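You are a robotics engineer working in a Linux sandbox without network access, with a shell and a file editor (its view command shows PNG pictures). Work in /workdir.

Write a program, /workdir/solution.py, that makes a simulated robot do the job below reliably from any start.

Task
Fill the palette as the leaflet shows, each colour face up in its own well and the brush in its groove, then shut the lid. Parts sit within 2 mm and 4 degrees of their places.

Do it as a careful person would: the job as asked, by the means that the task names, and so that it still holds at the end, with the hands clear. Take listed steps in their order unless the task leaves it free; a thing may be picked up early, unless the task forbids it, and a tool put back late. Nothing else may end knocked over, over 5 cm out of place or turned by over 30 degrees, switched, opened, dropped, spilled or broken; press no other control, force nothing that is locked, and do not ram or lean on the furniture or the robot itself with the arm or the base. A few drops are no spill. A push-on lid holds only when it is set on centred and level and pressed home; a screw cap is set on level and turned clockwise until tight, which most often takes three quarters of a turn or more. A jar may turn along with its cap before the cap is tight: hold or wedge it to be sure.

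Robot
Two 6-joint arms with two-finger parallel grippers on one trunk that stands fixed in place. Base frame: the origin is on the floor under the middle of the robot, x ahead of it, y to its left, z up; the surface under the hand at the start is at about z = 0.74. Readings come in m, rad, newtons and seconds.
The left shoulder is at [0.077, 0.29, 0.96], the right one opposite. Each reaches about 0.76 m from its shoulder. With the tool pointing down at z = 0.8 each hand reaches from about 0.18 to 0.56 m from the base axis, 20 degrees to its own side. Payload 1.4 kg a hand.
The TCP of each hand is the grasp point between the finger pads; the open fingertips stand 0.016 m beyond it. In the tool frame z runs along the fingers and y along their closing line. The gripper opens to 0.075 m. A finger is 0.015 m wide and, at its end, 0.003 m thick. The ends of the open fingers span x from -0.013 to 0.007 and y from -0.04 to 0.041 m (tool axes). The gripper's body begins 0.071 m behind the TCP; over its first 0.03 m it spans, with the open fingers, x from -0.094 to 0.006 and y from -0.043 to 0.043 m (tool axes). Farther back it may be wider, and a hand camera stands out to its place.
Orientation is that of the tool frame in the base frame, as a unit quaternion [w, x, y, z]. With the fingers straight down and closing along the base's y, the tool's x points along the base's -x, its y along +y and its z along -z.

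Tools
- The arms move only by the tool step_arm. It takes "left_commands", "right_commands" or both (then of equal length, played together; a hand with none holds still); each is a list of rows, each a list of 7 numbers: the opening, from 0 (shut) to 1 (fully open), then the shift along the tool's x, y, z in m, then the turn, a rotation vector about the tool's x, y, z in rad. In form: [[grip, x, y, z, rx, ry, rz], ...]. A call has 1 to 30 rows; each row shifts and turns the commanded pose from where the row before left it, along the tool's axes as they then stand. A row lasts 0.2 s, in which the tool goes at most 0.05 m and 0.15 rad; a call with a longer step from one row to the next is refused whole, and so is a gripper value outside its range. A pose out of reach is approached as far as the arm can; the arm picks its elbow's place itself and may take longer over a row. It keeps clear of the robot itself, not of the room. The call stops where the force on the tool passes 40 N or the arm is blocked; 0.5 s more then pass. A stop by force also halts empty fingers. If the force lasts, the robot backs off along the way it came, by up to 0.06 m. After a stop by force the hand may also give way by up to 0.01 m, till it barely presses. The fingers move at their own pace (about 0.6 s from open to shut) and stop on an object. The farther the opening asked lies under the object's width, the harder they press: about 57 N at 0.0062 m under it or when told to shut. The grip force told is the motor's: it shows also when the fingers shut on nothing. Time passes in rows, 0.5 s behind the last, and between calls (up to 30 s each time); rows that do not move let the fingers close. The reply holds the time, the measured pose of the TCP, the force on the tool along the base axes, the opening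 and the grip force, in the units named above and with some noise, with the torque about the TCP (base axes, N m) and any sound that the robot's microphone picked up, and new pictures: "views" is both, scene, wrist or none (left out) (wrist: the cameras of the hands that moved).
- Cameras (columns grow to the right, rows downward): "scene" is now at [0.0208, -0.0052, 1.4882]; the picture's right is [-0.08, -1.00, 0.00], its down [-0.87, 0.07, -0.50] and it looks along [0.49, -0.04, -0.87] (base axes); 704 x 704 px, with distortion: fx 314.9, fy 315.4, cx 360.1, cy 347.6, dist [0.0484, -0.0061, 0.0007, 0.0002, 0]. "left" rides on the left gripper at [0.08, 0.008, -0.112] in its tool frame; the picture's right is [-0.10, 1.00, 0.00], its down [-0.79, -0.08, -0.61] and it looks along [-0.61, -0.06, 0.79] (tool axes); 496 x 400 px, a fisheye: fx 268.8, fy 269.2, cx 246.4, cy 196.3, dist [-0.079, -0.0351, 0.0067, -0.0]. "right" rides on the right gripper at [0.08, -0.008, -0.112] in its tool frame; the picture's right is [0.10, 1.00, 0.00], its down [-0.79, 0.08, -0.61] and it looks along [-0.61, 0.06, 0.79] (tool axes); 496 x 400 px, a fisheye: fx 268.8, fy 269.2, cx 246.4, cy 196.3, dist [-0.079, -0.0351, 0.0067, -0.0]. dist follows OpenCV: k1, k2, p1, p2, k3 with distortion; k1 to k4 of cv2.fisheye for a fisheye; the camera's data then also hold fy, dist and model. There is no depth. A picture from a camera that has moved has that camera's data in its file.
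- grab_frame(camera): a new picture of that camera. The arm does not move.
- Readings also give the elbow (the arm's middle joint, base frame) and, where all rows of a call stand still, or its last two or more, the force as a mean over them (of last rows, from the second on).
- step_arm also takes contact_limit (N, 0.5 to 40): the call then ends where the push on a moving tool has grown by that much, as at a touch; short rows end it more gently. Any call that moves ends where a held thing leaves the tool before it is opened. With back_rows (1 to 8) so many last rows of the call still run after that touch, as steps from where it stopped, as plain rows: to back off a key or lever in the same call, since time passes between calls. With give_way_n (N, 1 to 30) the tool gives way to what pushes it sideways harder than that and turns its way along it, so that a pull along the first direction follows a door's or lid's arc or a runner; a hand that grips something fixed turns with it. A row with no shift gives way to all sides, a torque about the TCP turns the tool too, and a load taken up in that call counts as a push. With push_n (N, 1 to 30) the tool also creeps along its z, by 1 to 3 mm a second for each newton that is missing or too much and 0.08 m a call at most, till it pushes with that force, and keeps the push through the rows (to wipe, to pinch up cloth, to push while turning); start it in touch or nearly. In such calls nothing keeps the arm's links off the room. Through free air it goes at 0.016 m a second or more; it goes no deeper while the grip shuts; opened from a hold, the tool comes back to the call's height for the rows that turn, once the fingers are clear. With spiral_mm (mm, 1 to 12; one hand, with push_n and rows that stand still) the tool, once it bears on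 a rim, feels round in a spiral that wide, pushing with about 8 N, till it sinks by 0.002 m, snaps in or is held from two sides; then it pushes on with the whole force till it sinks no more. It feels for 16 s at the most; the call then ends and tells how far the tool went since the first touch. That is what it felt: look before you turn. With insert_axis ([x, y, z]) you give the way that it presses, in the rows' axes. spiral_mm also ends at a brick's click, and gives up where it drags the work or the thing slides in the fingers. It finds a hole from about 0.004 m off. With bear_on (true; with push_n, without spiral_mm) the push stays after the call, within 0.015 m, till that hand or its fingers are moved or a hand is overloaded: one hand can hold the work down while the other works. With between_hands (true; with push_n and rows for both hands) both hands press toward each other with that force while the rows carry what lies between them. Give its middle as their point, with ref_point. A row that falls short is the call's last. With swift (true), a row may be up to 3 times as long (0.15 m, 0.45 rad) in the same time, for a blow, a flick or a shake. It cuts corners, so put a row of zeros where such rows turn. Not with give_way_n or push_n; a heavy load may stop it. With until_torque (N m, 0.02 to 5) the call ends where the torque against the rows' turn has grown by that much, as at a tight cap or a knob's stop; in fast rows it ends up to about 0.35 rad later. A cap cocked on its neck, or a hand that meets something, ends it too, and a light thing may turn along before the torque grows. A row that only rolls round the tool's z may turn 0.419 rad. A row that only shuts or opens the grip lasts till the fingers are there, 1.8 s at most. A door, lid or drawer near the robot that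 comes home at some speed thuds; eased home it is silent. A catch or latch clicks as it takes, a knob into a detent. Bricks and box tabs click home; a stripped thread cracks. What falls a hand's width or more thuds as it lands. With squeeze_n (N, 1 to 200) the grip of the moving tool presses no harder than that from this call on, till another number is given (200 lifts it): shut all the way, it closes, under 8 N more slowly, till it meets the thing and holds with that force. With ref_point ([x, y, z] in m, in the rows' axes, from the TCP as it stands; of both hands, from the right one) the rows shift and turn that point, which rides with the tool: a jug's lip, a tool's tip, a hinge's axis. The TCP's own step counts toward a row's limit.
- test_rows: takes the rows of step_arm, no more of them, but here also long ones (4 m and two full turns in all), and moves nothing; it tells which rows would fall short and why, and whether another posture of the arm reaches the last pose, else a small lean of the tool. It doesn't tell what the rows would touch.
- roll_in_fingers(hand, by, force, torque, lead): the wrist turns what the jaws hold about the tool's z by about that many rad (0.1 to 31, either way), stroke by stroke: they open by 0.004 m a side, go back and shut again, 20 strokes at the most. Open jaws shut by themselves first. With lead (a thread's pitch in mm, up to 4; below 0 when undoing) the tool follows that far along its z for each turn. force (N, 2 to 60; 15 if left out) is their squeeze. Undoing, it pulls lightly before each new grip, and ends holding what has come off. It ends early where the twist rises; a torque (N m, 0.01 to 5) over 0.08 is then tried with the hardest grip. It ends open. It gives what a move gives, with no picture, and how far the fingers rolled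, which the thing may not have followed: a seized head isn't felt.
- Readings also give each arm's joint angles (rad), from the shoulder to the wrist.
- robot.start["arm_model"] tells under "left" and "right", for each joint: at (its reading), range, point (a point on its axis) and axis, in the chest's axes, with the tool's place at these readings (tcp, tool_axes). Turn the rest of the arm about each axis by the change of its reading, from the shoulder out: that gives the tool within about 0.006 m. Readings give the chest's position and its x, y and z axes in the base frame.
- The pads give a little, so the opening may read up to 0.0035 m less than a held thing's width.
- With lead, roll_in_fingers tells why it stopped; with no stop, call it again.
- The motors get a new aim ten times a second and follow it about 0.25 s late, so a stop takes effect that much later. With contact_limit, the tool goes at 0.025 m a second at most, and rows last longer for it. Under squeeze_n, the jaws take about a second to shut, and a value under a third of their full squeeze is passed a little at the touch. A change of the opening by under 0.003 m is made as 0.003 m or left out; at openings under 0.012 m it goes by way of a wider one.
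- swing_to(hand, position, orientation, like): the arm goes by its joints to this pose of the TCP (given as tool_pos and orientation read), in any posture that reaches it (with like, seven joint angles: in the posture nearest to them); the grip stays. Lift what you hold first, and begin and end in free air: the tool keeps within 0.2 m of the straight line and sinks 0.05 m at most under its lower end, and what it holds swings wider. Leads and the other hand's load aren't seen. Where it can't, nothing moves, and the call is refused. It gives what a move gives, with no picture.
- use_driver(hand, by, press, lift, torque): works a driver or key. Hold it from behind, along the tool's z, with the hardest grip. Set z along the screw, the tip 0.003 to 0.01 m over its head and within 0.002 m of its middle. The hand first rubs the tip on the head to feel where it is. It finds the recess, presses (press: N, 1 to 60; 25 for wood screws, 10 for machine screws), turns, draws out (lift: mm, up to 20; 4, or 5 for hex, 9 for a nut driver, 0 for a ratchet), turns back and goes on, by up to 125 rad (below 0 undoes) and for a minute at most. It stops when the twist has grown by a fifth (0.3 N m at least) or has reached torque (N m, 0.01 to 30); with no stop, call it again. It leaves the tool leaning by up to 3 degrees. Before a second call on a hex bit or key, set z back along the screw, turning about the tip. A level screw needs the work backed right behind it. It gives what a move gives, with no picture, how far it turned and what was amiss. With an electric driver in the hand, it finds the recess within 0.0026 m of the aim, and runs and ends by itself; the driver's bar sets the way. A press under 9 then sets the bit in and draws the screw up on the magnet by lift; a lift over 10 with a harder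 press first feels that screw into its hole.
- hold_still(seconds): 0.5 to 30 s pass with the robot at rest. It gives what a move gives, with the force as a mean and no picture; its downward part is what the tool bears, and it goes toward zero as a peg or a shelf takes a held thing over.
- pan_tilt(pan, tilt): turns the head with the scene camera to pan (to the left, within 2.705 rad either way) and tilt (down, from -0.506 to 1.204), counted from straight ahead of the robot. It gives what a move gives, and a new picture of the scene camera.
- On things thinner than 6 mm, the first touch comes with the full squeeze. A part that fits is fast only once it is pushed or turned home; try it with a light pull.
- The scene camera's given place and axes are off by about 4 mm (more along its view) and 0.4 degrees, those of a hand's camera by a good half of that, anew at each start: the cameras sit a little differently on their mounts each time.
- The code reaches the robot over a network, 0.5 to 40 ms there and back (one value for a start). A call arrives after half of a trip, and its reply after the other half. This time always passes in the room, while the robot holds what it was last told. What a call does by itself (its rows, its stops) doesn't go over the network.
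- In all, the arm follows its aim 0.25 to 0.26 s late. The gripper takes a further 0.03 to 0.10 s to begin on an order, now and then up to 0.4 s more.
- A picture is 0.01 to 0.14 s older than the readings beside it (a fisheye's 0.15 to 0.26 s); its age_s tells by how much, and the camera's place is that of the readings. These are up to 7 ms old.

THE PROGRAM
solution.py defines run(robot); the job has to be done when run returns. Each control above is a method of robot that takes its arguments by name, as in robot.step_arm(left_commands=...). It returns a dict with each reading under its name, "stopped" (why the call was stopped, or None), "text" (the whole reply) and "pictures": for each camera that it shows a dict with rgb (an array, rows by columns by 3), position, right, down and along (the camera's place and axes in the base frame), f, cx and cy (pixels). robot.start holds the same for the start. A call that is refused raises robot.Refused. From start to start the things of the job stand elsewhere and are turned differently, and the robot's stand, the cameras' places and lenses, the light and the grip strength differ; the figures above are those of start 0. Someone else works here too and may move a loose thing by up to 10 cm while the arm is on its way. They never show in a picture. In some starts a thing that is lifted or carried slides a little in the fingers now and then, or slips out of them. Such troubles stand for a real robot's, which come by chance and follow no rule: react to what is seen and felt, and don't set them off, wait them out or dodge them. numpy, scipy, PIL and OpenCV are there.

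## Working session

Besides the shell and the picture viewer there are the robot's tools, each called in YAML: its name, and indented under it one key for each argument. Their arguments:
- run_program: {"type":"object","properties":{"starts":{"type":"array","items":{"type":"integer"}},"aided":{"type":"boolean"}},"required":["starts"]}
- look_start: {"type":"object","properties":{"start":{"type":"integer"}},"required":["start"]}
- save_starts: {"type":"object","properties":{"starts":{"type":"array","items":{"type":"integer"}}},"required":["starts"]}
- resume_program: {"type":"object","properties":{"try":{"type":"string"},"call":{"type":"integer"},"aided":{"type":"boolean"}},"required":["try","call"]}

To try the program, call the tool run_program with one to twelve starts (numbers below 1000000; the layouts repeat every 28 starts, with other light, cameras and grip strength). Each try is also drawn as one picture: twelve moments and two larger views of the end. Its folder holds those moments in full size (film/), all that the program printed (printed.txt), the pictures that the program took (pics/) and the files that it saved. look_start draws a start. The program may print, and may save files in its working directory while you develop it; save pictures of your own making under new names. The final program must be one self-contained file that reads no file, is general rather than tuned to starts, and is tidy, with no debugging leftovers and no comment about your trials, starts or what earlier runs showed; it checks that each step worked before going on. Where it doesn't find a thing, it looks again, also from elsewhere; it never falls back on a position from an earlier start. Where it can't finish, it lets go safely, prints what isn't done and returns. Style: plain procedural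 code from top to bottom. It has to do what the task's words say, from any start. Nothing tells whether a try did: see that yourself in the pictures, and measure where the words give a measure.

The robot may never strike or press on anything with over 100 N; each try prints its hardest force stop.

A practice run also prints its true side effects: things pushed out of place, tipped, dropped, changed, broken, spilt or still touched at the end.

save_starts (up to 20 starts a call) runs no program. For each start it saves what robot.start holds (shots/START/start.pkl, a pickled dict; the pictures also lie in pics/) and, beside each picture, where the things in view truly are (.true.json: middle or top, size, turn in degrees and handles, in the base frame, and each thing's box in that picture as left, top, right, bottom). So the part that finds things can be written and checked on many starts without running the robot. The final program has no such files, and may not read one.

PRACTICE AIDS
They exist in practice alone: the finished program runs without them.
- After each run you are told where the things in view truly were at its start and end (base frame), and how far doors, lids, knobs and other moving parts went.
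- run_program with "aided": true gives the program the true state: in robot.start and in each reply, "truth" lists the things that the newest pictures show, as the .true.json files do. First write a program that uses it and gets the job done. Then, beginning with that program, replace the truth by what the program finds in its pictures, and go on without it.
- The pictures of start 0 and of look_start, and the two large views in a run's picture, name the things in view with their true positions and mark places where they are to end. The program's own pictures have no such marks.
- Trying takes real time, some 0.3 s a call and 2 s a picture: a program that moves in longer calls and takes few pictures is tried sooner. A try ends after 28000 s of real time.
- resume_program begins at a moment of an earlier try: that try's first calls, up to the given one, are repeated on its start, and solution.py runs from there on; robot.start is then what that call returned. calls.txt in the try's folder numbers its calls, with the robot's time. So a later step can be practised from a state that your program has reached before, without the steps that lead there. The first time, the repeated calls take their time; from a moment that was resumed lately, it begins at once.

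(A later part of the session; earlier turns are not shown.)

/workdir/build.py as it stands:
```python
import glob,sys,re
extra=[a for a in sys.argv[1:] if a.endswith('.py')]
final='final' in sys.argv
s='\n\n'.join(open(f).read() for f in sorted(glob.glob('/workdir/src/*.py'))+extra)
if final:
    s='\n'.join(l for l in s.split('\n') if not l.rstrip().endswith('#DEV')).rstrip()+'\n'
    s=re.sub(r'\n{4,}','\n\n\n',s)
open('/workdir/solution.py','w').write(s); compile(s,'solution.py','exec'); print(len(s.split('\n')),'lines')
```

```bash
cd /workdir && python build.py final && sed -n 1,560p solution.py
```

```text
1759 lines
"""Fill the make-up palette as its leaflet shows, then shut the lid.

The head camera finds the things roughly. Each grasp and each insertion is then
steered by the hand's own camera, by fitting the known outlines of the parts and
of the wells to its picture, because the arm's readings are too far off for it.
"""
from types import SimpleNamespace

import cv2
import numpy as np
from scipy.sparse.csgraph import dijkstra
from scipy.spatial.transform import Rotation

# ---------------------------------------------------------------- the things

TABLE_Z = 0.74
CASE_HALF = np.array([0.116, 0.060])
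CASE_HEIGHT = 0.011
HINGE_Y = 0.063
LID_LENGTH = 0.126
LID_THICKNESS = 0.008
LID_OPEN = np.radians(108)

# Half lengths of a part, of its coloured face and of its well. A part's frame lies in
# the middle of its face, that of the brush on its axis, so high over its underside.
# It looks the same at all its turns, and can be taken across at all its grip_turns.
ROUND = SimpleNamespace(half=(0.016, 0.016), face=(0.0153, 0.0153), well=(0.0164, 0.0164),
                        height=0.0075, seated=0.002, lying=0.0115, bite=0.004,
                        turns=np.radians(np.arange(0, 360, 10)), grip_turns=(0,))
OBLONG = SimpleNamespace(half=(0.024, 0.015), face=(0.0233, 0.0143), well=(0.0245, 0.0155),
                         height=0.0075, seated=0.002, lying=0.0115, bite=0.004,
                         turns=np.radians([0, 180]), grip_turns=(0, np.pi / 2))
BRUSH = SimpleNamespace(half=(0.070, 0.005), face=(0.045, 0.005), well=(0.0714, 0.006),
                        height=0.005, seated=0.0, lying=0.016, bite=0.003,
                        turns=np.radians([0, 180]), grip_turns=(0,))

# What the leaflet shows, in its order. Places are in the case's frame: on its top face,
# with x toward the oblong wells and y toward the hinge. Colours are relative to the table's.
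LEAFLET = {
    "purple": (ROUND, (0.029, 0.036), (0.67, 0.38, 0.85)),
    "red": (ROUND, (-0.011, 0.036), (1.01, 0.26, 0.31)),
    "orange": (ROUND, (-0.051, 0.036), (1.18, 0.76, 0.55)),
    "pink": (ROUND, (-0.091, 0.036), (1.19, 0.77, 0.89)),
    "brown": (ROUND, (0.029, -0.004), (0.64, 0.40, 0.26)),
    "blue": (ROUND, (-0.011, -0.004), (0.32, 0.46, 0.94)),
    "teal": (ROUND, (-0.051, -0.004), (0.24, 0.78, 0.84)),
    "green": (ROUND, (-0.091, -0.004), (0.68, 0.90, 0.53)),
    "yellow": (OBLONG, (0.083, -0.004), (1.25, 1.03, 0.53)),
    "cream": (OBLONG, (0.083, 0.036), (1.30, 1.22, 1.12)),
    "brush": (BRUSH, (0.0, -0.041), (1.19, 0.77, 0.89)),
}
CASE_COLOUR = (1.10, 1.02, 1.08)
WELL_COLOUR = (0.25, 0.24, 0.25)

# ---------------------------------------------------------------- the hand

FULL_OPENING = 0.075
TIP_FRONT, TIP_BACK, TIP_END = 0.007, -0.0036, 0.0142
TIP = np.array([0.005, 0.0, 0.0162])
WRIST = np.array([-0.0435, 0.0, -0.167])
SHOULDER_OFFSET, UPPER_ARM, FOREARM, WRIST_LINK = 0.02, 0.264, 0.2524, 0.0737
WRIST_BEND_LIMIT, WRIST_TURN_LIMIT = 1.775, 2.059
TRUNK_FRONT, TRUNK_TOP = 0.166, 1.0
POINTING_DOWN = np.diag([-1.0, 1.0, -1.0])
UP = np.array([0.0, 0.0, 1.0])
MOST_LEAN = np.radians(47)
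STOP_OVER_COST = 2.0
HARD_COST, HOPELESS_COST = 11.0, 40.0
CASE_PULL = np.array([-0.04, 0.0, 0.0])
WALL_OPENING = 0.022
CARRY_HEIGHT = 0.036
ASIDE = 0.004
PUSH_HEIGHT = 0.0035
LEVEL, CENTRED = 0.09, 0.0022
OVER_THE_LID = 0.915
SQUEEZE = 40
MOST_TRIES = 20
AIM_SCALE = np.array([1, 1, 1, 0.12, 0.15, 0.15])
ALL_YAWS = np.radians(np.arange(0, 180, 7.5))

# How far, in pixels, the rounds of a fit look for edges.
NARROW = (5, 3, 1.5, 1.5)
WIDE = (12, 8, 5, 3, 1.5, 1.5)


# ---------------------------------------------------------------- geometry

def turn(vector):
    return cv2.Rodrigues(np.asarray(vector, float))[0]


def frame(position=(0, 0, 0), axes=None):
    pose = np.eye(4)
    pose[:3, 3] = position
    if axes is not None:
        pose[:3, :3] = axes
    return pose


def flat_frame(x, y, z, yaw=0.0):
    return frame((x, y, z), turn(UP * yaw))


def inverse(pose):
    return frame(-pose[:3, :3].T @ pose[:3, 3], pose[:3, :3].T)


def carry(pose, points):
    return np.asarray(points) @ pose[:3, :3].T + pose[:3, 3]


def shifted(pose, shift):
    return frame(shift) @ pose


def yaw_of(pose):
    return np.arctan2(pose[1, 0], pose[0, 0])


def tilt_of(pose):
    return np.arccos(np.clip(pose[2, 2], -1, 1))


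def wrap(angle, period=2 * np.pi):
    return (angle + period / 2) % period - period / 2


def unit(vectors):
    return vectors / (np.linalg.norm(vectors, axis=-1, keepdims=True) + 1e-12)


def box_points(xs, ys, zs):
    return np.array(np.meshgrid(xs, ys, zs), float).reshape(3, -1).T


def outline(shape, half, spacing=0.003):
    """Points on a circle or rectangle round the origin, and their outward normals."""
    if shape is ROUND:
        angles = np.linspace(0, 2 * np.pi, int(2 * np.pi * half[0] / spacing), endpoint=False)
        normals = np.c_[np.cos(angles), np.sin(angles), 0 * angles]
        return normals * half[0], normals
    points, normals = [], []
    for axis in (0, 1):
        reach = half[1 - axis] - 0.002
        for sign in (-1, 1):
            for along in np.linspace(-reach, reach, int(2 * reach / spacing) + 2):
                points.append(np.eye(3)[axis] * sign * half[axis] + np.eye(3)[1 - axis] * along)
                normals.append(np.eye(3)[axis] * sign)
    return np.array(points), np.array(normals)


def covers(shape, half, x, y):
    if shape is ROUND:
        return np.hypot(x, y) <= half[0]
    return (abs(x) <= half[0]) & (abs(y) <= half[1])


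def seat_of(part):
    """Where the part belongs, in the case's frame."""
    return flat_frame(*part.well, part.shape.seated)


# ---------------------------------------------------------------- cameras

def given_camera(picture):
    axes = np.array([picture["right"], picture["down"], picture["along"]], float).T
    u, _, v = np.linalg.svd(axes)
    return frame(picture["position"], u @ v)


def project(view, points):
    """The pixels at which the view shows these points of the base frame."""
    lens = view.picture
    k = lens["dist"]
    x, y, z = carry(inverse(view.camera), points).T
    if lens.get("model") == "fisheye":
        radius = np.hypot(x, y) + 1e-12
        angle = np.minimum(np.arctan2(radius, z), 1.3)
        scale = angle * np.polyval([k[3], k[2], k[1], k[0], 1], angle ** 2) / radius
        u, v = x * scale, y * scale
    else:
        x, y = x / np.maximum(z, 0.05), y / np.maximum(z, 0.05)
        r2 = np.minimum(x * x + y * y, 4.0)
        scale = np.polyval([k[4], k[1], k[0], 1], r2)
        u = x * scale + 2 * k[2] * x * y + k[3] * (r2 + 2 * x * x)
        v = y * scale + 2 * k[3] * x * y + k[2] * (r2 + 2 * y * y)
    return np.c_[lens["f"] * u + lens["cx"], lens.get("fy", lens["f"]) * v + lens["cy"]]


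def sample(image, pixels):
    pixels = pixels.astype(np.float32)
    return cv2.remap(image, pixels[..., 0], pixels[..., 1], cv2.INTER_LINEAR)


def top_view(view, middle, half, pitch):
    """The picture laid onto the level plane through middle: columns along x, rows along y."""
    xs = middle[0] + np.arange(-half[0], half[0], pitch)
    ys = middle[1] + np.arange(-half[1], half[1], pitch)
    pixels = project(view, box_points(xs, ys, [middle[2]])).reshape(len(ys), len(xs), 2)
    return sample(view.rgb, pixels), (sample(view.free, pixels) > 0.99).astype(np.float32), xs, ys


def table_white(view):
    """The table's colour in this view, taken as the middling hue of its bright part."""
    top, seen, _, _ = top_view(view, (0.42, 0.0, TABLE_Z), (0.24, 0.5), 0.005)
    colours = top[seen > 0]
    level = colours.mean(1)
    plain = np.ptp(colours, axis=1) < 0.35 * level
    bright = plain & (level >= np.percentile(level[plain], 45))
    unclipped = bright & (colours.max(1) < 250)
    use = unclipped if unclipped.sum() > 0.1 * bright.sum() else bright
    return np.median(colours[use] / level[use, None], 0) * np.median(level[bright])


def head_view(picture):
    rgb = picture["rgb"].astype(np.float32)
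    view = SimpleNamespace(picture=picture, camera=given_camera(picture), rgb=rgb,
                           free=np.ones(rgb.shape[:2], np.float32), near=False)
    view.rgb = rgb / table_white(view).astype(np.float32)
    return view


def blank_out(free, view, points, margin):
    """Mark what a convex body with these corners hides."""
    hull = cv2.convexHull(np.round(project(view, points) * 8).astype(np.int32))
    cv2.fillConvexPoly(free, hull, 0, shift=3)
    cv2.polylines(free, [hull], True, 0, 2 * margin, shift=3)


def finger_thickness(back):
    return np.interp(back, [0, 0.02, 0.034, 0.08], [0.0022, 0.006, 0.0105, 0.028])


def finger_rear(back):
    return np.interp(back, [0, 0.02, 0.07, 0.08], [TIP_BACK, -0.0205, -0.075, -0.075])


def finger_points(opening, side, backs):
    """Corners of a finger's sections, so far back from its end, in the tool frame."""
    return np.vstack([box_points([TIP_FRONT, finger_rear(back)],
                                 side * (opening / 2 + np.array([0, finger_thickness(back)])),
                                 [TIP_END - back]) for back in backs])


def hand_view(hand, picture):
    """A hand camera's picture, placed by its calibrated mount, with the gripper masked."""
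    tool, opening = hand.reading, hand.opening
    rgb = picture["rgb"].astype(np.float32) / hand.white
    view = SimpleNamespace(picture=picture, camera=tool @ hand.mount, tool=tool, rgb=rgb,
                           opening=opening, near=True)
    rows, columns = np.indices(rgb.shape[:2])
    in_lens = np.hypot(columns - picture["cx"], rows - picture["cy"]) < 0.86 * picture["f"]
    view.free = in_lens.astype(np.float32)
    for side in (-1, 1):
        for backs in ((0, 0.02), (0.02, 0.034), (0.034, 0.055, 0.08)):
            blank_out(view.free, view, carry(tool, finger_points(opening, side, backs)), 1)
    body = box_points([-0.094, 0.008], np.linspace(-0.07, 0.07, 5), [-0.064, -0.13])
    blank_out(view.free, view, carry(tool, body), 2)
    return view


def body_points(shape):
    rim = outline(shape, shape.half)[0] if shape is ROUND else box_points(
        [-shape.half[0], shape.half[0]], [-shape.half[1], shape.half[1]], [0])
    top = shape.height if shape is BRUSH else 0.0
    return np.vstack([rim + UP * top, rim - UP * shape.height])


# ---------------------------------------------------------------- finding things roughly

def hue_and_saturation(rgb):
    rgb = np.asarray(rgb, np.float32)
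    a = rgb[..., 0] - (rgb[..., 1] + rgb[..., 2]) / 2
    b = 0.866 * (rgb[..., 1] - rgb[..., 2])
    return np.degrees(np.arctan2(b, a)), np.hypot(a, b) / (rgb.mean(-1) + 0.02)


def likeness(view, rgb, part):
    """From 0 to 1, how much each pixel looks like the part's colour."""
    hue, saturation = hue_and_saturation(rgb)
    own_hue, own_saturation = hue_and_saturation(part.colour)
    level = rgb.mean(-1) / np.mean(part.colour)
    if part.name == "cream":
        warm = (rgb[..., 0] - rgb[..., 2]) / (rgb.mean(-1) + 0.02)
        fits = np.interp(level, [0.55, 0.9], [0, 1]) * np.interp(warm, [-0.03, 0.08], [0.6, 1])
        if view.near:
            fits = np.maximum(0.7 * fits, np.interp(level, [0.25, 0.45], [0, 1]) * np.interp(warm, [0.04, 0.1], [0, 1]))
        return fits * np.interp(saturation, [0.3, 0.4], [1, 0])
    fits = np.interp(abs(wrap(hue - own_hue, 360)), [10, 19], [1, 0])
    fits *= np.interp(saturation / own_saturation, [0.35, 0.6, 1.9, 2.5], [0, 1, 1, 0])
    if view.near:
        return fits * np.interp(level * saturation / own_saturation, [0.15, 0.55], [0, 1])
    return fits * np.interp(level, [0.5, 0.7, 1.35, 1.7], [0.15, 1, 1, 0])


def stencil_grid(radius, pitch, yaw):
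    steps = np.arange(-int(radius / pitch) - 1, int(radius / pitch) + 2) * pitch
    x, y = np.meshgrid(steps, steps)
    return x * np.cos(yaw) + y * np.sin(yaw), y * np.cos(yaw) - x * np.sin(yaw)


def slide(image, stencil):
    return cv2.filter2D(image.astype(np.float32), -1, stencil.astype(np.float32),
                        borderType=cv2.BORDER_CONSTANT)


def seen_mean(image, seen, area, least):
    """The image's mean over what is seen of the sliding area; it fades where less than the share least is."""
    return slide(image, area) / np.maximum(slide(seen, area), least * area.sum())


def framed(top, seen, face, x, y):
    """From 0 to 1, how clearly an even oblong is brighter than its rim on all four sides."""
    level = np.log(top.mean(-1) + 0.05) * seen
    core = covers(OBLONG, np.subtract(face, 0.003), x, y)
    inside = seen_mean(level, seen, core, 0.01)
    spread = np.sqrt(np.maximum(seen_mean(level ** 2, seen, core, 0.01) - inside ** 2, 0))
    sides = [(sign * across > face[axis]) & (sign * across < face[axis] + 0.005) & (abs(along) < face[1 - axis])
             for axis, (across, along) in enumerate(((x, y), (y, x))) for sign in (-1, 1)]
    steps = np.maximum([inside * seen_mean(seen, seen, side, 0.3) - seen_mean(level, seen, side, 0.3)
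                        for side in sides], 0)
    step = np.sqrt(steps.min(0) * steps.mean(0))
    return step / (step + 0.01 + 10 * spread)


def spot_part(view, part, middle, half, yaws, doubt):
    """Best match of the part's shape and colour near middle, less doubt(x, y), as (score, pose)."""
    shape = part.shape
    pitch = 0.0015 if view.near else 0.002
    border = shape.half[0] + 0.01
    top, seen, xs, ys = top_view(view, middle, np.add(half, border), pitch)
    like = likeness(view, top, part) * seen
    outside = (abs(xs - middle[0]) > half[0]) | (abs(ys - middle[1]) > half[1])[:, None]
    handicap = outside + doubt(*np.meshgrid(xs, ys))
    best = (0.0, None)
    for yaw in ([0.0] if shape is ROUND else yaws):
        x, y = stencil_grid(np.hypot(*shape.face) + 0.012, pitch, yaw)
        around = covers(shape, np.add(shape.face, 0.008), x, y)
        around &= ~covers(shape, np.add(shape.face, 0.002), x, y)
        inside = seen_mean(like, seen, covers(shape, np.subtract(shape.face, 0.001), x, y), 0.6)
        score = inside - seen_mean(like, seen, around, 0.3)
        if part.name == "cream":  # On a white ground only its outline may show.
            score = np.maximum(score, np.minimum(2 * inside, 1) * framed(top, seen, shape.face, x, y))
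        score = cv2.GaussianBlur(score, (0, 0), 0.7) - handicap
        row, column = np.unravel_index(score.argmax(), score.shape)
        if score[row, column] > best[0]:
            best = (score[row, column], flat_frame(xs[column], ys[row], middle[2], yaw))
    return best


def spot_case(view, parts, middle, half, yaws, free=None):
    """Best correlation with a drawing of the case as it should be now, as (score, pose)."""
    pitch = 0.003
    masked = SimpleNamespace(**{**vars(view), "free": view.free if free is None else free})
    top, seen, xs, ys = top_view(masked, middle, np.add(half, 0.13), pitch)
    top = cv2.split(top * seen[..., None])
    squares = sum(channel ** 2 for channel in top)
    allowed = (abs(xs - middle[0]) <= half[0]) & (abs(ys - middle[1]) <= half[1])[:, None]
    best = (0.0, None)
    for yaw in yaws:
        x, y = stencil_grid(np.hypot(*CASE_HALF), pitch, yaw)
        area = covers(OBLONG, CASE_HALF, x, y)
        drawing = np.ones(x.shape + (3,)) * CASE_COLOUR
        for part in parts:
            dx, dy = x - part.well[0], y - part.well[1]
            drawing[covers(part.shape, part.shape.well, dx, dy)] = WELL_COLOUR
            if part.placed:
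                drawing[covers(part.shape, part.shape.face, dx, dy)] = part.colour
            if part.loose:
                area &= ~covers(part.shape, np.add(part.shape.well, 0.004), dx, dy)
        drawing = cv2.split(cv2.GaussianBlur(drawing, (0, 0), 0.7) * area[..., None])
        count = np.maximum(slide(seen, area), 1)
        shared = 0
        spread_top = slide(squares, area)
        spread_drawing = slide(seen, sum(channel ** 2 for channel in drawing))
        for real, drawn in zip(top, drawing):
            sum_real, sum_drawn = slide(real, area), slide(seen, drawn)
            shared = shared + slide(real, drawn) - sum_real * sum_drawn / count
            spread_top -= sum_real ** 2 / count
            spread_drawing -= sum_drawn ** 2 / count
        score = shared / np.sqrt(np.maximum(spread_top, 1) * np.maximum(spread_drawing, 1))
        score *= allowed * np.minimum(count / (0.45 * area.sum()), 1)
        row, column = np.unravel_index(score.argmax(), score.shape)
        if score[row, column] > best[0]:
            best = (score[row, column], flat_frame(xs[column], ys[row], middle[2], yaw))
    return best


def free_spots(view, case, part):
    """Bare places on the table on which the part stands out, the best first, and their costs."""
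    top, _, xs, ys = top_view(view, (0.38, 0, TABLE_Z), (0.19, 0.38), 0.004)
    top = cv2.medianBlur(top, 5)
    size = int(2 * (part.shape.half[0] + 0.025) / 0.004)
    window = cv2.getStructuringElement(cv2.MORPH_ELLIPSE, (size, size))
    busy = (cv2.dilate(top, window) - cv2.erode(top, window)).max(-1)
    x, y = np.meshgrid(xs, ys)
    from_case = abs(carry(inverse(case.pose), np.stack([x, y, 0 * x], -1))[..., :2]) - CASE_HALF
    costs = 12 * busy + 3 * likeness(SimpleNamespace(near=True), top, part) + 0.3 * hue_and_saturation(top)[1]
    costs += 100 * np.maximum(0.06 + part.shape.half[0] - from_case.max(-1), 0)
    costs += 100 * np.maximum(abs(x - 0.34) - 0.055, 0) + (y / 0.2) ** 2
    spots, costs = np.c_[x[::4, ::4].ravel(), y[::4, ::4].ravel()], costs[::4, ::4].ravel()
    best = np.argsort(costs)[:70]
    return spots[best], costs[best]


def clutter(view, part, tools, width):
    """For each pose of the tool, how much the ground under its open fingers differs from the rest."""
    def colours(points):
        return sample(view.rgb, project(view, points)[None])[0]

    ring = outline(part.shape, np.add(part.shape.half, 0.01))[0]
    ground = np.median(colours(carry(part.pose, ring)), 0)
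    outward = width / 2 + np.array([0.006, 0.008, 0.010, 0.012])
    feet = box_points([-0.005, 0.002, 0.009], np.r_[-outward, outward], [TIP[2]])
    under = colours(np.vstack([carry(tool, feet) for tool in tools])).reshape(len(tools), -1, 3)
    return np.clip(abs(under - ground).max(-1) / ground.mean() - 0.08, 0, 0.25).mean(1)


# ---------------------------------------------------------------- fitting outlines

def edge_set(points, normals, signal, free, weight=1.0, vote=1.0):
    """Outline points at which the colour, weighed by signal, falls along the normals.

    Without a signal, any change of colour counts. The points pull at a fit with their
    weight, and count with their vote when it is judged.
    """
    return SimpleNamespace(points=points, normals=normals, signal=signal, free=free, weight=weight, vote=vote)


def find_edges(view, pose, edges, reach):
    """Look across each outline point for the steepest step.

    Gives the points that the view shows, with the step's pixel, direction and weight.
    """
    points = carry(pose, edges.points)
    normals = edges.normals @ pose[:3, :3].T
    at = project(view, points)
    facing = np.where(abs(edges.normals[:, 2:]) < 1e-6, pose[:3, 2], points - view.camera[:3, 3])
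    tangent = unit(project(view, points + 1e-4 * unit(np.cross(facing, normals))) - at)
    across = np.c_[tangent[:, 1], -tangent[:, 0]]
    across *= np.sign(((project(view, points + 1e-4 * normals) - at) * across).sum(1))[:, None]
    steps = np.arange(-reach - 1, reach + 1.01, 0.25)
    line = at[:, None] + steps[:, None] * across[:, None]
    profile = sum(sample(view.rgb, line + side * tangent[:, None]) for side in (-0.7, 0, 0.7)) / 3
    if edges.signal is None:
        fall = np.linalg.norm(np.sqrt(profile[:, :-6]) - np.sqrt(profile[:, 6:]), axis=2)
    else:
        fall = (profile[:, :-6] - profile[:, 6:]) @ edges.signal
    open_line = sample(edges.free, line)[:, 3:-3] > 0.5
    fall = fall * open_line
    steps = steps[3:-3]
    index = np.arange(len(at))
    peak = np.clip(fall.argmax(1), 1, len(steps) - 2)
    before, top, after = (fall[index, peak + shift] for shift in (-1, 0, 1))
    fine = np.clip(0.5 * (before - after) / np.minimum(before - 2 * top + after, -1e-9), -1, 1)
    found = at + (steps[peak] + 0.25 * fine)[:, None] * across
    shown = open_line[:, abs(steps) <= 1].all(1)
    if not shown.any():
        return edges.points[shown], found[shown], across[shown], top[shown]
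    strong = np.clip(top / max(np.percentile(top[shown], 75), 0.03) * 2 - 0.4, 0, 1)
    strong *= (top >= before) & (top >= after)
    return edges.points[shown], found[shown], across[shown], (strong * edges.weight)[shown]


def fit_pose(view, pose, edge_sets, reaches, slack, near=0.8):
    """Move pose until its outlines lie on the picture's edges, as (pose, share that are near).

    edge_sets(pose) lists the outlines. slack is the doubt of the first pose: shifts
    along and turns about its own axes.
    """
    first, stiffness, share = pose, 1 / np.square(slack), 0.0
    for reach in reaches:
        sets = edge_sets(pose)
        found = [find_edges(view, pose, edges, reach) for edges in sets]
        votes = np.repeat([edges.vote for edges in sets], [len(shown) for shown, *_ in found])
        points, pixels, across, strength = (np.concatenate(column) for column in zip(*found))
        if np.count_nonzero(strength) < 8:
            return pose, 0.0
        for scale in np.array([0.5, 0.3, 0.2, 0.2]) * reach:
            at = project(view, carry(pose, points))
            miss = ((pixels - at) * across).sum(1)
            slope = np.array([((project(view, carry(pose, points + 1e-5 * axis)) - at) * across).sum(1)
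                              for axis in np.eye(3)]).T / 1e-5
            slope = np.c_[slope, np.cross(points, slope)]
            weight = strength / (1 + (miss / scale) ** 2) ** 2 / (0.5 * reach) ** 2 / 0.3
            moved = inverse(first) @ pose
            moved = np.r_[moved[:3, 3], Rotation.from_matrix(moved[:3, :3]).as_rotvec()]
            step = np.linalg.solve(slope.T @ (slope * weight[:, None]) + np.diag(stiffness),
                                   slope.T @ (miss * weight) - stiffness * moved)
            pose = pose @ frame(step[:3], turn(step[3:]))
        share = np.average((abs(miss) < near) & (strength > 0), weights=votes)
    return pose, share


def colour_signal(part):
    """Weights of red, green and blue that tell the part's face from all greys."""
    if part.name == "cream":
        return np.array([0.8, 0.3, -1.0])
    return unit(np.array(part.colour) - np.mean(part.colour))


def part_edges(view, part, pose, free, weight=1.0, by_colour=True):
    """The part's outlines in its own frame."""
    shape = part.shape
    if shape is not BRUSH:
        signal = colour_signal(part) if by_colour else None
        return [edge_set(*outline(shape, shape.face, 0.0015), signal, free, weight)]
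    eye = carry(inverse(pose), view.camera[:3, 3])
    toward = unit(eye * [0, 1, 1])
    beside = np.cross([1, 0, 0], toward)
    radius, reach = shape.face[1], shape.face[0]
    along = np.outer(np.arange(-reach + 0.004, reach - 0.003, 0.002), [1, 0, 0])
    sets = [edge_set(along + side * radius * beside, np.tile(side * beside, (len(along), 1)),
                     colour_signal(part), free, weight) for side in (-1, 1)]
    arc = radius * np.array([np.cos(a) * toward + np.sin(a) * beside for a in np.linspace(-0.5, 0.5, 5)])
    for end in (-1, 1):
        sets.append(edge_set(arc + [end * reach, 0, 0], np.tile([end, 0.0, 0.0], (len(arc), 1)),
                             (0.1, -0.7, 0.9), free, 4 * weight))
    return sets


def loose_slack(shape, sway=0.05):
    """The doubt of a lying part's pose, whose tilt is good within sway."""
    return np.array([0.02, 0.02, 0.02, 1e-4 if shape is BRUSH else sway, sway, 1e-4 if shape is ROUND else 0.3])


def held_slack(part, grasp):
    """The doubt of a held part's pose: it can only slide along the flat jaws and swing between them."""
    swing = 0.006 if part.name == "cream" else 0.05  # Its outline is too faint to tell its tilt.
    across = bool(grasp.turn)
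    return np.r_[np.roll([0.005, 0.0005], across), 0.005, np.roll([0.005, swing], across), 0.005]


def fit_part(view, part, pose, reaches, slack, by_colour=True):
    return fit_pose(view, pose, lambda now: part_edges(view, part, now, view.free, 1.0, by_colour), reaches, slack)


def fit_case(view, parts, pose, reaches, free=None):
    """Fit the empty wells, the case's rim and, less trusted, the pans that are in."""
    free = view.free if free is None else free

    def edge_sets(now):
        beside_parts, sets = free.copy(), []
        for part in parts:
            if part.placed or part.loose:
                seat = seat_of(part)
                blank_out(beside_parts, view, carry(now @ seat, body_points(part.shape)), 1 + 3 * part.loose)
            if part.placed and part.shape is not BRUSH:
                for edges in part_edges(view, part, now @ seat, free, 0.1):
                    edges.points = carry(seat, edges.points)
                    sets.append(edges)
        for part in parts:
            if not (part.placed or part.loose):
                points, normals = outline(part.shape, part.shape.well)
                sets.append(edge_set(points + [*part.well, 0], normals, (-0.4, -0.3, -0.3), beside_parts))
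        rim = outline(OBLONG, CASE_HALF, 0.005)
        return sets + [edge_set(*rim, (0.7, -0.1, 0.2), beside_parts, 0.4, 0.3)]

    return fit_pose(view, pose, edge_sets, reaches, (0.02, 0.02, 0.02, 0.1, 0.1, 0.3), near=1.5)
```

```bash
cd /workdir && sed -n 560,1080p solution.py
```

```text
def finger_edges(opening, free):
    """The outlines of the fingers' ends as their camera sees them, in the tool frame."""
    points, normals = [], []
    for side in (-1, 1):
        for back in np.arange(0.002, 0.034, 0.001):
            outer = np.polyval([253.6, -10.04, 0.288, 0.0022], back)
            points.append([TIP_FRONT, side * (opening / 2 + outer), TIP_END - back])
            normals.append([0, side, 0.2])
            if back < 0.02:
                points.append([np.polyval([8.9, -1, TIP_BACK], back), side * opening / 2, TIP_END - back])
                normals.append([0, -side, 0.01])
        for outer in (0.0008, 0.0011, 0.0014):
            points.append([TIP_FRONT, side * (opening / 2 + outer), TIP_END])
            normals.append([0, 0, 1])
    return [edge_set(np.array(points), np.array(normals), (-0.4, -0.3, -0.3), free)]


def fit_mount(view):
    """Where the camera truly sits on the gripper, as (mount, share of the outline that fits)."""
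    dark = SimpleNamespace(**{**vars(view), "rgb": np.log(view.rgb + 0.25)})
    edges = finger_edges(view.opening, np.ones_like(view.free))
    tool, share = fit_pose(dark, view.tool, lambda _: edges, (9, 7, 5, 3, 2, 1.5, 1.5),
                           (0.01, 0.01, 0.01, 0.001, 0.001, 0.001))
    return inverse(tool) @ view.camera, share


# ---------------------------------------------------------------- reach and room
# An aim is (x, y, z, yaw, lean, roll) of the fingertips. Yaw is the way from the hand's
# camera to the fingers, lean tips the fingers that way, roll tips them sideways.

def aim_poses(aims):
    aims = np.atleast_2d(aims)
    poses = np.tile(np.eye(4), (len(aims), 1, 1))
    poses[:, :3, :3] = Rotation.from_euler("ZYX", aims[:, 3:] * [1, -1, 1]).as_matrix() @ POINTING_DOWN
    poses[:, :3, 3] = aims[:, :3] - poses[:, :3, :3] @ TIP
    return poses


def aim_of(hand, pose):
    yaw, lean, roll = Rotation.from_matrix(pose[:3, :3] @ POINTING_DOWN).as_euler("ZYX")
    tip = carry(pose, TIP)
    return unwound(hand, np.r_[tip, yaw, -lean, roll])


def unwound(hand, aims):
    """The same aims with their yaw counted from the way in which the arm reaches out."""
    aims = np.array(aims, float)
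    outward = np.arctan2(aims[..., 1] - hand.shoulder[1], aims[..., 0] - hand.shoulder[0])
    aims[..., 3] = outward + wrap(aims[..., 3] - outward)
    return aims


def spare_reach(hand, poses):
    """How far each pose lies within the arm's limits, in m; a radian counts as 0.1 m."""
    axes = poses[:, :3, :3]
    wrist = poses[:, :3, 3] + axes @ WRIST - hand.shoulder
    outward = unit(wrist * [1, 1, 0])
    sideways = np.einsum("ni,nij->nj", np.cross(UP, outward), axes)
    pitch = np.arctan2((outward * axes[:, :, 2]).sum(1), -axes[:, 2, 2])
    radial = np.hypot(wrist[:, 0], wrist[:, 1]) - SHOULDER_OFFSET - WRIST_LINK * np.sin(pitch)
    height = wrist[:, 2] + WRIST_LINK * np.cos(pitch)
    span = np.hypot(radial, height)
    bend = np.arccos(np.clip((span ** 2 + FOREARM ** 2 - UPPER_ARM ** 2) / (2 * span * FOREARM), -1, 1))
    wrist_bend = np.arctan2(height, radial) - bend - pitch + np.pi / 2
    wrist_turn = abs(np.arctan2(sideways[:, 0], sideways[:, 1]))
    corners = np.vstack([box_points([0.097], [-0.024, 0.024], [-0.095, -0.13]),
                         box_points([-0.094, 0.008], [-0.046, 0.046], [-0.101])])
    x, _, z = (axes @ corners.T + poses[:, :3, 3:]).transpose(1, 0, 2)
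    off_trunk = 2 * np.maximum(x - TRUNK_FRONT, z - TRUNK_TOP).min(1)
    return np.min([UPPER_ARM + FOREARM - span, span - 0.14, 0.1 * (WRIST_BEND_LIMIT - wrist_bend),
                   0.1 * (WRIST_TURN_LIMIT - wrist_turn), off_trunk], 0)


def hull_points(opening):
    """Points all over the gripper, its camera and the wrist, in the tool frame."""
    fingers = [finger_points(opening, side, np.arange(0, 0.081, 0.016)) for side in (-1, 1)]
    body = box_points(np.linspace(-0.094, 0.008, 6), np.linspace(-0.046, 0.046, 5), [-0.068, -0.085, -0.101])
    camera = box_points([0.062, 0.097], [-0.024, 0, 0.024], [-0.095, -0.13])
    stalk = box_points([0.0, 0.02, 0.04], [-0.012, 0.012], [-0.11, -0.14])
    motor = np.vstack([outline(ROUND, (0.033, 0.033), 0.025)[0] + [WRIST[0], 0, z]
                       for z in np.arange(-0.12, -0.23, -0.025)])
    return np.vstack([*fingers, body, camera, stalk, motor])


def lid_frame(angle):
    """The lid in the case's frame: x along the hinge, y away from it, z out of its inner face."""
    return frame((0, HINGE_Y, 0), turn([np.pi - angle, 0, 0]))


def lid_room(case, poses, points):
    """For each pose of the tool, the gap between these points of it and the lid."""
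    middle = case.pose @ lid_frame(case.lid) @ frame((0, LID_LENGTH / 2, -LID_THICKNESS / 2))
    relative = (inverse(middle) @ poses).astype(np.float32)
    inside = relative[:, :3, :3] @ np.float32(points.T) + relative[:, :3, 3:]
    half = np.float32([CASE_HALF[0], LID_LENGTH / 2, LID_THICKNESS / 2])[:, None]
    return np.sqrt(np.square(np.maximum(abs(inside) - half, 0)).sum(1).min(1))


def lean_cost(lean):
    return (lean / 0.45) ** 2 + (lean / 0.65) ** 8


def awkwardness(hand, case, poses, opening):
    """A cost for working in each pose; infinite out of reach or too near the lid."""
    spare = np.minimum(spare_reach(hand, poses), spare_reach(hand, shifted(poses, 0.02 * UP)))
    room = lid_room(case, poses, hull_points(opening))
    lean = np.arccos(np.clip(-poses[:, 2, 2], -1, 1))
    cost = lean_cost(lean) + (np.maximum(0.036 - spare, 0) / 0.012) ** 2
    cost += (np.maximum(0.035 - room, 0) / 0.013) ** 2 + (np.maximum(0.011 - room, 0) / 0.003) ** 2
    # Leaning brings the camera low, so it should then hang toward the robot, over bare table.
    cost += np.maximum(lean - 0.4, 0) * 8 * poses[:, 1, 0] ** 2
    return np.where((spare > 0.002) & (room > 0.001) & (lean < MOST_LEAN), cost, np.inf)


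def grasp_of(shape, grip_turn, lean):
    """A way to hold a part: the tool's pose in the part's frame, and the part's width between the jaws."""
    return SimpleNamespace(tool=aim_poses([0, 0, -shape.bite, grip_turn, lean, 0])[0],
                           turn=grip_turn, lean=lean, width=2 * shape.half[0 if grip_turn else 1])


def between_jaws(grasp, tool):
    """The nearest pose of the tool in the held part's frame that the shut jaws allow."""
    forward, left, _ = turn(UP * grasp.turn).T
    tip = carry(tool, TIP)
    return aim_poses([*(tip - left * (left @ tip)), grasp.turn, np.arctan2(forward @ tool[:3, 2], -tool[2, 2]), 0])[0]


def best_taking(job, hand, part, grasp):
    """How best to take the part, as (cost, its turned pose). Ways like failed ones cost more."""
    turned = np.array([part.pose @ flat_frame(0, 0, 0, angle) for angle in part.shape.turns])
    tools = turned @ grasp.tool
    costs = awkwardness(hand, job.case, tools, grasp.width + 0.012)
    costs += 30 * clutter(job.scene, part, tools, grasp.width)
    sight = np.linspace(hand.mount[:3, 3], TIP, 20)
    costs += 400 * np.maximum(0.02 - lid_room(job.case, shifted(tools, 0.02 * UP), sight), 0)
    for failed in part.failed:
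        apart = Rotation.from_matrix(failed[:3, :3].T @ tools[:, :3, :3]).magnitude()
        costs += (1.5 + 0.4 * costs) * np.exp(-(apart / 0.35) ** 2)
    return costs.min(), turned[costs.argmin()]


def laid_on_rim(part, angle, offset=(0, 0, 0)):
    """The part's pose in the case's frame when it lies level with its well's rim."""
    return shifted(flat_frame(*part.well, part.shape.height, angle), offset)


def best_entry(hand, case, part, grasp, favoured=None):
    """How best to bring the part to its well, as (cost, the angle by which it is turned there)."""
    angles = part.shape.turns
    tools = np.array([case.pose @ laid_on_rim(part, angle) @ grasp.tool for angle in angles])
    costs = np.mean([awkwardness(hand, case, tools @ frame((0, aside, 0)), grasp.width + 0.005)
                     for aside in (-ASIDE, ASIDE)], 0)
    best = np.argmin(costs - (angles == favoured))
    return costs[best], angles[best]


def plan_push(hand, case, part, way, short):
    """How the shut fingertips push a part that is so short of its well along way.

    Gives the cost, and the pose in the case's frame at which they would touch the seated part.
    """
    askew, leans, rolls = box_points(np.radians(np.arange(0, 360, 15)), np.radians(np.arange(0, 46, 5)), [0]).T
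    poses = aim_poses(np.c_[np.zeros((len(askew), 3)), np.arctan2(way[1], way[0]) + askew, leans, rolls])
    ends = box_points(np.linspace(TIP_BACK, TIP_FRONT, 8), [-0.0025, 0.0025], TIP[2] - np.array([0, 0.002, 0.004]))
    for pose in poses:
        points = carry(pose, ends)
        points = points[points[:, 2] < points[:, 2].min() + 0.005]
        leading = points[points @ way > (points @ way).max() - 0.001].mean(0)
        pose[:3, 3] += np.r_[part.well - way[:2] * part.shape.half - leading[:2], PUSH_HEIGHT - points[:, 2].min()]
    costs = np.mean([awkwardness(hand, case, case.pose @ shifted(poses, -back * way), 0)
                     for back in (0, short + 0.004)], 0)
    # A finger's flat side pushes best, its edge less well and its corner worst.
    costs += np.cos(askew) ** 2 + 1.5 * np.sin(2 * askew) ** 2
    return costs.min(), poses[costs.argmin()]


def hardest_step(job, shift):
    """The cost of the hardest well that is left to fill, or of the lid, with the case so shifted."""
    case = SimpleNamespace(pose=shifted(job.case.pose, shift), lid=job.case.lid)
    wells = [min(best_entry(hand, case, part, grasp_of(part.shape, grip_turn, lean))[0] + lean_cost(lean)
                 for hand in job.hands for grip_turn in part.shape.grip_turns
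                 for lean in np.radians(np.arange(0, 46, 5)))
             for part in job.parts if not part.placed]
    return max(*wells, 1.6 * best_lid_push(job, case)[0])


def plan_case_pull(job, hand):
    """Where to pinch a wall beside an empty well, as (cost, pose in the case's frame)."""
    wells = np.array([part.well for part in job.parts if part.shape is ROUND and not part.placed])
    walls = [(np.array([x, -0.0535]), np.array([0, 1]), 1.0) for x in (-0.05, 0, 0.05)]
    walls += [((a + b) / 2, b - a, 0.0) for a in wells for b in wells if 0 < np.linalg.norm(b - a) < 0.045]
    poses = aim_poses([[*middle, -0.003, np.arctan2(across[1], across[0]) + yaw, lean, 0] for middle, across, _ in walls
                       for yaw in (-np.pi / 2, np.pi / 2) for lean in np.radians([0, 10, 20, 30])])
    costs = np.repeat([cost for *_, cost in walls], 8)
    for shift in (np.zeros(3), CASE_PULL):
        case = SimpleNamespace(pose=shifted(job.case.pose, shift), lid=job.case.lid)
        costs = costs + awkwardness(hand, case, case.pose @ poses, WALL_OPENING)
    costs += (((job.case.pose @ poses)[:, 1, 3] - job.case.pose[1, 3]) / 0.04) ** 2
    return costs.min(), poses[costs.argmin()]


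def plan_front_view(hand, part):
    """Where the tool's camera sees the brush aslant from the case's front, as (cost, pose)."""
    seat = hand.case.pose @ seat_of(part)
    aims = np.array([[*carry(seat, place), yaw_of(seat) + yaw, lean, 0]
                     for place in box_points(np.arange(-0.09, 0.1, 0.03), np.arange(-0.13, 0, 0.03), [0.04])
                     for yaw in np.radians(np.arange(0, 181, 15)) for lean in np.radians([0, 12, 24, 36])])
    poses = aim_poses(aims)
    eyes = carry(inverse(seat), (poses @ hand.mount)[:, :3, 3])
    costs = awkwardness(hand, hand.case, poses, hand.opening) + (np.linalg.norm(eyes, axis=1) / 0.1) ** 2
    costs += ((np.arctan2(-eyes[:, 1], eyes[:, 2]) - 0.87) / 0.1) ** 2
    wanted = carry(seat, box_points(np.linspace(-0.05, 0.05, 5), [-0.012, 0.008, 0.04], [0]))
    on_tool = (wanted - poses[:, None, :3, 3]) @ poses[:, :3, :3]
    pixels = project(hand.view, carry(hand.view.tool, on_tool.reshape(-1, 3)))
    costs += 30 * (1 - sample(hand.view.free, pixels.reshape(len(poses), -1, 2)).mean(1))
    return costs.min(), poses[costs.argmin()]


def ways_to_hold(job, part):
    """All pairs of hand and grasp, and what it costs each of them to bring the part into its well."""
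    ways = [(hand, grasp_of(part.shape, grip_turn, lean)) for hand in job.hands
            for grip_turn in part.shape.grip_turns for lean in np.radians(np.arange(-5, 46, 5))]
    return ways, np.array([best_entry(hand, hand.case, part, grasp)[0] for hand, grasp in ways])


def plan_transfer(job, part):
    """Choose hand and grasp, as (hand, grasp, whether the part is first set down again)."""
    ways, entering = ways_to_hold(job, part)
    taking = np.array([best_taking(job, hand, part, grasp)[0] for hand, grasp in ways])
    afresh = np.min(entering + [lean_cost(grasp.lean) for _, grasp in ways])
    stop_over = taking.min() + STOP_OVER_COST * (1 + 2 * part.set_downs) + afresh < np.min(taking + entering)
    costs = taking if stop_over else taking + entering
    return (*ways[costs.argmin()], stop_over) if np.isfinite(costs.min()) else None


def plan_set_down(job, hand):
    """The tool's pose for leaving the held part where it can then be taken in the best way."""
    part = hand.held
    ways, entering = ways_to_hold(job, part)
    taker, grasp = ways[np.argmin(entering + [lean_cost(grasp.lean) for _, grasp in ways])]
    spots, spot_costs = free_spots(job.scene, job.case, part)
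    turned = np.array([flat_frame(*spot, TABLE_Z + part.shape.height, angle)
                       for spot in spots for angle in ROUND.turns])
    leaving = awkwardness(hand, job.case, turned @ hand.grasp.tool, hand.grasp.width + 0.005)
    taking = awkwardness(taker, job.case, turned @ grasp.tool, grasp.width + 0.012).reshape(len(spots), -1)
    taking = np.min([np.roll(taking, round(angle / ROUND.turns[1]), 1) for angle in part.shape.turns], 0)
    costs = leaving + (np.minimum(taking, 50) + spot_costs[:, None]).ravel()
    return turned[costs.argmin()] @ hand.grasp.tool


def stand_off(hand, case, pose, opening, rise):
    """A pose so far above this one, and aside if the lid or the arm's reach calls for it."""
    steps = np.arange(-0.04, 0.041, 0.01)
    shifts = box_points(steps, steps, [rise])
    poses = np.array([shifted(pose, shift) for shift in shifts])
    lack = np.maximum(0.034 - lid_room(case, poses, hull_points(opening)), 0)
    lack += 2 * np.maximum(0.014 - spare_reach(hand, poses), 0)
    return poses[np.argmin(lack + 0.2 * np.linalg.norm(shifts[:, :2], axis=1))]


def aims_between(start, goal, pace):
    count = int(np.linalg.norm((goal - start) * AIM_SCALE) / pace) + 1
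    return np.linspace(start, goal, count + 1)[1:]


def find_route(hand, case, start, goal, points):
    """Aims that lead from start to goal within reach and clear of the lid, or None.

    A held part is carried low where that can be done, lest it fall far.
    """
    def margins(aims):
        poses = aim_poses(aims)
        return np.c_[lid_room(case, poses, points), spare_reach(hand, poses)]

    def passable(a, b):
        aims = aims_between(a, b, 0.012)
        wanted = np.array([0.035, 0.012])
        for end, margin in zip((start, goal), at_ends):
            away = np.linalg.norm((aims - end) * AIM_SCALE, axis=1)[:, None]
            wanted = np.minimum(wanted, margin - 0.003 + away * [0.15, 0.03])
        return (margins(aims) >= wanted).all()

    at_ends = margins([start, goal])
    ways = box_points([-0.09, -0.04, 0, 0.04], [-0.08, -0.04, 0, 0.04, 0.08], [0])
    vias = [end + np.r_[way, 0, 0, 0] for end in (start, goal) for way in ways]
    for x, y, share in box_points([0.21, 0.27, 0.35], np.linspace(-0.36, 0.36, 9), [0, 0.5, 1]):
        vias.append(np.r_[x, y, (start + share * (goal - start))[2:]])
    vias = np.vstack([vias, np.array(vias) * [1, 1, 0, 1, 1, 1] + [0, 0, OVER_THE_LID, 0, 0, 0]])
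    nodes = np.vstack([start, goal, vias[(margins(vias) > [0.03, 0.008]).all(1)]])
    lengths = np.linalg.norm((nodes[:, None] - nodes) * AIM_SCALE, axis=2) + 0.02
    if hand.held:
        lengths += 0.5 * (np.maximum.outer(nodes[:, 2], nodes[:, 2]) >= OVER_THE_LID)
    passed = set()
    while True:
        toward_goal = dijkstra(lengths, indices=1, return_predecessors=True)[1]
        if toward_goal[0] < 0:
            return None
        path = [0]
        while path[-1] != 1:
            path.append(toward_goal[path[-1]])
        for leg in zip(path, path[1:]):
            if leg not in passed and not passable(*nodes[list(leg)]):
                lengths[leg] = lengths[leg[::-1]] = np.inf
                break
            passed.add(leg)
        else:
            return nodes[path]


def plan_lid_push(hand, case, along):
    """Aims by which the shut fingers lead the lid down from behind, as (cost, aims).

    They bear on it near its free edge, so far along the hinge.
    """
    points = np.vstack([hull_points(0), *(finger_points(0, side, np.arange(0, 0.08, 0.004)) for side in (-1, 1))])
    gaps, leans, _ = box_points(np.arange(0.002, 0.06, 0.003), np.radians(np.arange(0, 61, 5)), [0]).T
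    total, path = 0.0, []
    for angle in np.linspace(case.lid, 0, 13):
        lid = SimpleNamespace(pose=case.pose, lid=angle)
        tips = carry(case.pose @ lid_frame(angle), np.c_[0 * gaps + along, 0 * gaps + LID_LENGTH - 0.018,
                                                         -LID_THICKNESS - gaps])
        outward = np.arctan2(*(tips - hand.shoulder).T[1::-1])
        aims = np.c_[tips, outward, leans, 0 * leans]
        poses = aim_poses(aims)
        spare = np.minimum(spare_reach(hand, poses), spare_reach(hand, shifted(poses, 0.03 * UP)))
        costs = gaps / 0.03 + leans ** 2 + (np.maximum(0.035 - spare, 0) / 0.015) ** 2
        too_low = (leans > MOST_LEAN) & (tips[:, 2] < TABLE_Z + 0.07)
        costs[(lid_room(lid, poses, points) < 0.0005) | (spare < 0) | too_low] = np.inf
        total += costs.min()
        path.append(aims[costs.argmin()])
    return total, np.array(path)


def best_lid_push(job, case):
    """The best way to lead the lid down, as (cost, aims, hand)."""
    plans = []
    for hand in job.hands:
        for along in (-0.085, -0.045, 0, 0.045, 0.085):
            cost, aims = plan_lid_push(hand, case, along)
            plans.append((cost + 10 * abs(along), aims, hand))
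    return min(plans, key=lambda plan: plan[0])


# ---------------------------------------------------------------- moving

def read_hand(hand, reply):
    w, x, y, z = reply[hand.name + "_orientation"]
    hand.reading = frame(reply[hand.name + "_tool_pos"], Rotation.from_quat([x, y, z, w]).as_matrix())
    hand.opening = reply[hand.name + "_opening"]


def new_hand(start, name, side):
    hand = SimpleNamespace(name=name, side=side, white=np.ones(3, np.float32),
                           shoulder=np.add(start["chest position"], [0.06, 0.3 * side, 0]),
                           grip=FULL_OPENING, sag=np.zeros(3), held=None, grasp=None, view=None, case=None, heard="")
    read_hand(hand, start)
    hand.command = hand.reading
    hand.mount = inverse(hand.reading) @ given_camera(start["pictures"][name])
    return hand


def between(start, goal, pace):
    """Poses from start to goal, no farther apart than pace or than a row may turn."""
    step = inverse(start) @ goal
    spin = Rotation.from_matrix(step[:3, :3]).as_rotvec()
    count = int(max(np.linalg.norm(step[:3, 3]) / pace, np.linalg.norm(spin) / 0.14)) + 1
    return [start @ frame(step[:3, 3] * i / count, turn(spin * i / count)) for i in range(1, count + 1)]


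def move(job, hand, poses=(), grip=None, pace=0.03, rest=0, look=False, **options):
    """Lead the tool through these poses; gives the reason if it was stopped on the way."""
    hand.grip = hand.grip if grip is None else min(grip, FULL_OPENING)
    steps = []
    for goal in poses:
        for pose in between(hand.command, goal, pace):
            step = inverse(hand.command) @ pose
            # The robot reads four decimals, so the command is tracked with the same rounding.
            steps.append(np.r_[step[:3, 3], Rotation.from_matrix(step[:3, :3]).as_rotvec()].round(4))
            hand.command = hand.command @ frame(steps[-1][:3], turn(steps[-1][3:]))
    steps += [np.zeros(6)] * max(rest, 2 * look, not steps)
    rows = [[hand.grip / FULL_OPENING, *step.tolist()] for step in steps]
    stopped = None
    while rows and not stopped:
        batch, rows = rows[:30], rows[30:]
        views = {"views": "wrist"} if look and not rows else {}
        try:
            reply = job.robot.step_arm(**{hand.name + "_commands": batch}, **views, **options)
        except job.robot.Refused:
            reply, stopped = {}, "refused"
            break
        read_hand(hand, reply)
        stopped = reply["stopped"] or ("out of reach" if "out of reach" in reply["text"] else None)
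        hand.heard += " ".join(line for line in reply["text"].splitlines() if line.startswith("heard"))
    if stopped:
        hand.command = hand.reading
    if look:
        pictures = reply.get("pictures") or job.robot.grab_frame(camera=hand.name)["pictures"]
        hand.view = hand_view(hand, pictures[hand.name])
    return stopped


def travel(job, hand, case, goal, watch=False, **options):
    """Go to the pose goal round the lid; tells whether the tool got there.

    With watch, the hand looks at the case on the last stretch, and stops if it has been moved.
    """
    points = hull_points(max(hand.opening, options.get("grip", 0)))
    if hand.held:
        points = np.vstack([points, carry(inverse(hand.grasp.tool), body_points(hand.held.shape))])
    route = find_route(hand, case, aim_of(hand, hand.command), aim_of(hand, goal), points)
    if route is None:
        return False
    pace = 0.022 if hand.held else 0.032
    aims = np.vstack([aims_between(a, b, pace) for a, b in zip(route, route[1:])])
    halts = [len(aims) - rows for rows in (6, 4, 2) if watch and len(aims) > rows + 1]
    *watched, last = np.split(aim_poses(aims), halts)
    for leg in watched:
        if move(job, hand, leg, pace=0.04, **{**options, "look": True}) or case_has_moved(job, hand):
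            return False
    stopped = move(job, hand, last, pace=0.04, **options)
    hand.sag = hand.sag + strain_of(hand)
    return not stopped


def settle(job, hand, goal, slack, tries=10, in_air=False):
    """Bring the tool's reading within slack (sideways, up or down) of goal.

    The joints stick and then jump, so the command is nudged until they come to rest well.
    In free air this also shows how far the arm sags. Gives the reason if the arm was stopped.
    """
    position = hand.command[:3, 3] + 0.7 * (goal[:3, 3] - hand.reading[:3, 3])
    twist = Rotation.from_matrix(goal[:3, :3] @ hand.reading[:3, :3].T).as_rotvec()
    axes = turn(twist * (np.linalg.norm(twist) > 0.012)) @ hand.command[:3, :3]
    position += (hand.command[:3, :3] - axes) @ TIP - (hand.reading[:3, :3] - goal[:3, :3]) @ TIP * 0.7
    strains = []
    for _ in range(tries):
        stopped = move(job, hand, [frame(position, axes)], pace=0.01)
        strains.append(strain_of(hand))
        if stopped or np.linalg.norm(strains[-1]) > 0.02:
            return stopped or "blocked"
        miss = carry(goal, TIP) - carry(hand.reading, TIP)
        if np.hypot(*miss[:2]) < slack[0] and abs(miss[2]) < slack[1]:
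            break
        position = position + np.clip(0.6 * miss, -0.003, 0.003)
    if in_air:
        hand.sag = hand.sag + np.mean(strains, 0)
    return None


def strain_of(hand):
    """How far the command lies from where the soft arm has got to, beyond its sag in free air."""
    return hand.command[:3, 3] - hand.reading[:3, 3] - hand.sag


def relax(job, hand, share=0.5):
    """Take some strain out of the joints, so that they do not jump at the next touch."""
    move(job, hand, [shifted(hand.command, -share * strain_of(hand))])


def touch_down(job, hand, shift, deepest, stalls=1):
    """Shift the tool, then lower it in small steps; tells whether something stopped it lightly."""
    if move(job, hand, [shifted(hand.command, shift)], pace=0.004):
        return False
    stalled = 0
    for _ in range(int(deepest / 0.003)):
        height = carry(hand.reading, TIP)[2]
        if move(job, hand, [shifted(hand.command, -0.003 * UP)], pace=0.002):
            return False
        sunk = height - carry(hand.reading, TIP)[2]
        if sunk > 0.002:
            hand.sag = hand.sag + strain_of(hand) * UP
        stalled = stalled + 1 if sunk < 0.0007 and strain_of(hand)[2] < -0.0035 else 0
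        if stalled == stalls or strain_of(hand)[2] < -0.014:
            return True
    return False


def lowest_tip(hand, normal):
    """The point of the fingertips that lies farthest against normal."""
    tips = carry(hand.reading, box_points([0.0, TIP_FRONT], [-hand.opening / 2, hand.opening / 2], [TIP[2]]))
    return tips[np.argmin(tips @ normal)]


def sweep(job, hand, end, way):
    """Move the fingertips just over the case's face along way, up to end or till they are held back.

    The joints stick and jump, so they go in small steps, and slowly while their height is wrong.
    """
    case = hand.case.pose
    axes, goal = case[:3, :3], carry(end, TIP)
    for _ in range(24):
        off = carry(inverse(case) @ hand.reading, TIP) - goal
        off[2] = carry(inverse(case), lowest_tip(hand, axes[:, 2]))[2] - PUSH_HEIGHT
        pull = strain_of(hand) @ axes
        if off @ way > 0 or (off + pull) @ way > 0.007:
            break
        step = np.clip(pull - 0.7 * off, -0.007, 0.007) - pull
        step += ((0.002 if abs(off[2]) < 0.0018 else 0.0006) - step @ way) * way
        if move(job, hand, [shifted(hand.command, axes @ step)]):
            break
    move(job, hand, [shifted(hand.command, -(0.004 + strain_of(hand) @ axes @ way) * axes @ way)])


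def back_off(job, hand, case, **options):
    """Rise from the work to carrying height: first straight up, then where there is most room."""
    move(job, hand, [shifted(hand.command, 0.015 * UP - strain_of(hand))], pace=0.008)
    move(job, hand, [stand_off(hand, case, hand.command, hand.opening, CARRY_HEIGHT - 0.015)], pace=0.008, **options)


def park(job, hand):
    """Put the hand high and aside, out of the head camera's way."""
    now = aim_of(hand, hand.command)
    aim = np.array([0.25, 0.45 * hand.side, 0.93, 0.5 * hand.side, 0, 0])
    if np.linalg.norm((aim - now) * AIM_SCALE) < 0.01:
        return
    if now[2] > OVER_THE_LID and not job.case:
        move(job, hand, aim_poses(aims_between(now, aim, 0.03)))
    elif job.case and not travel(job, hand, job.case, aim_poses(aim)[0]):
        move(job, hand, [stand_off(hand, job.case, hand.command, hand.opening, 0.01)], pace=0.008)
```

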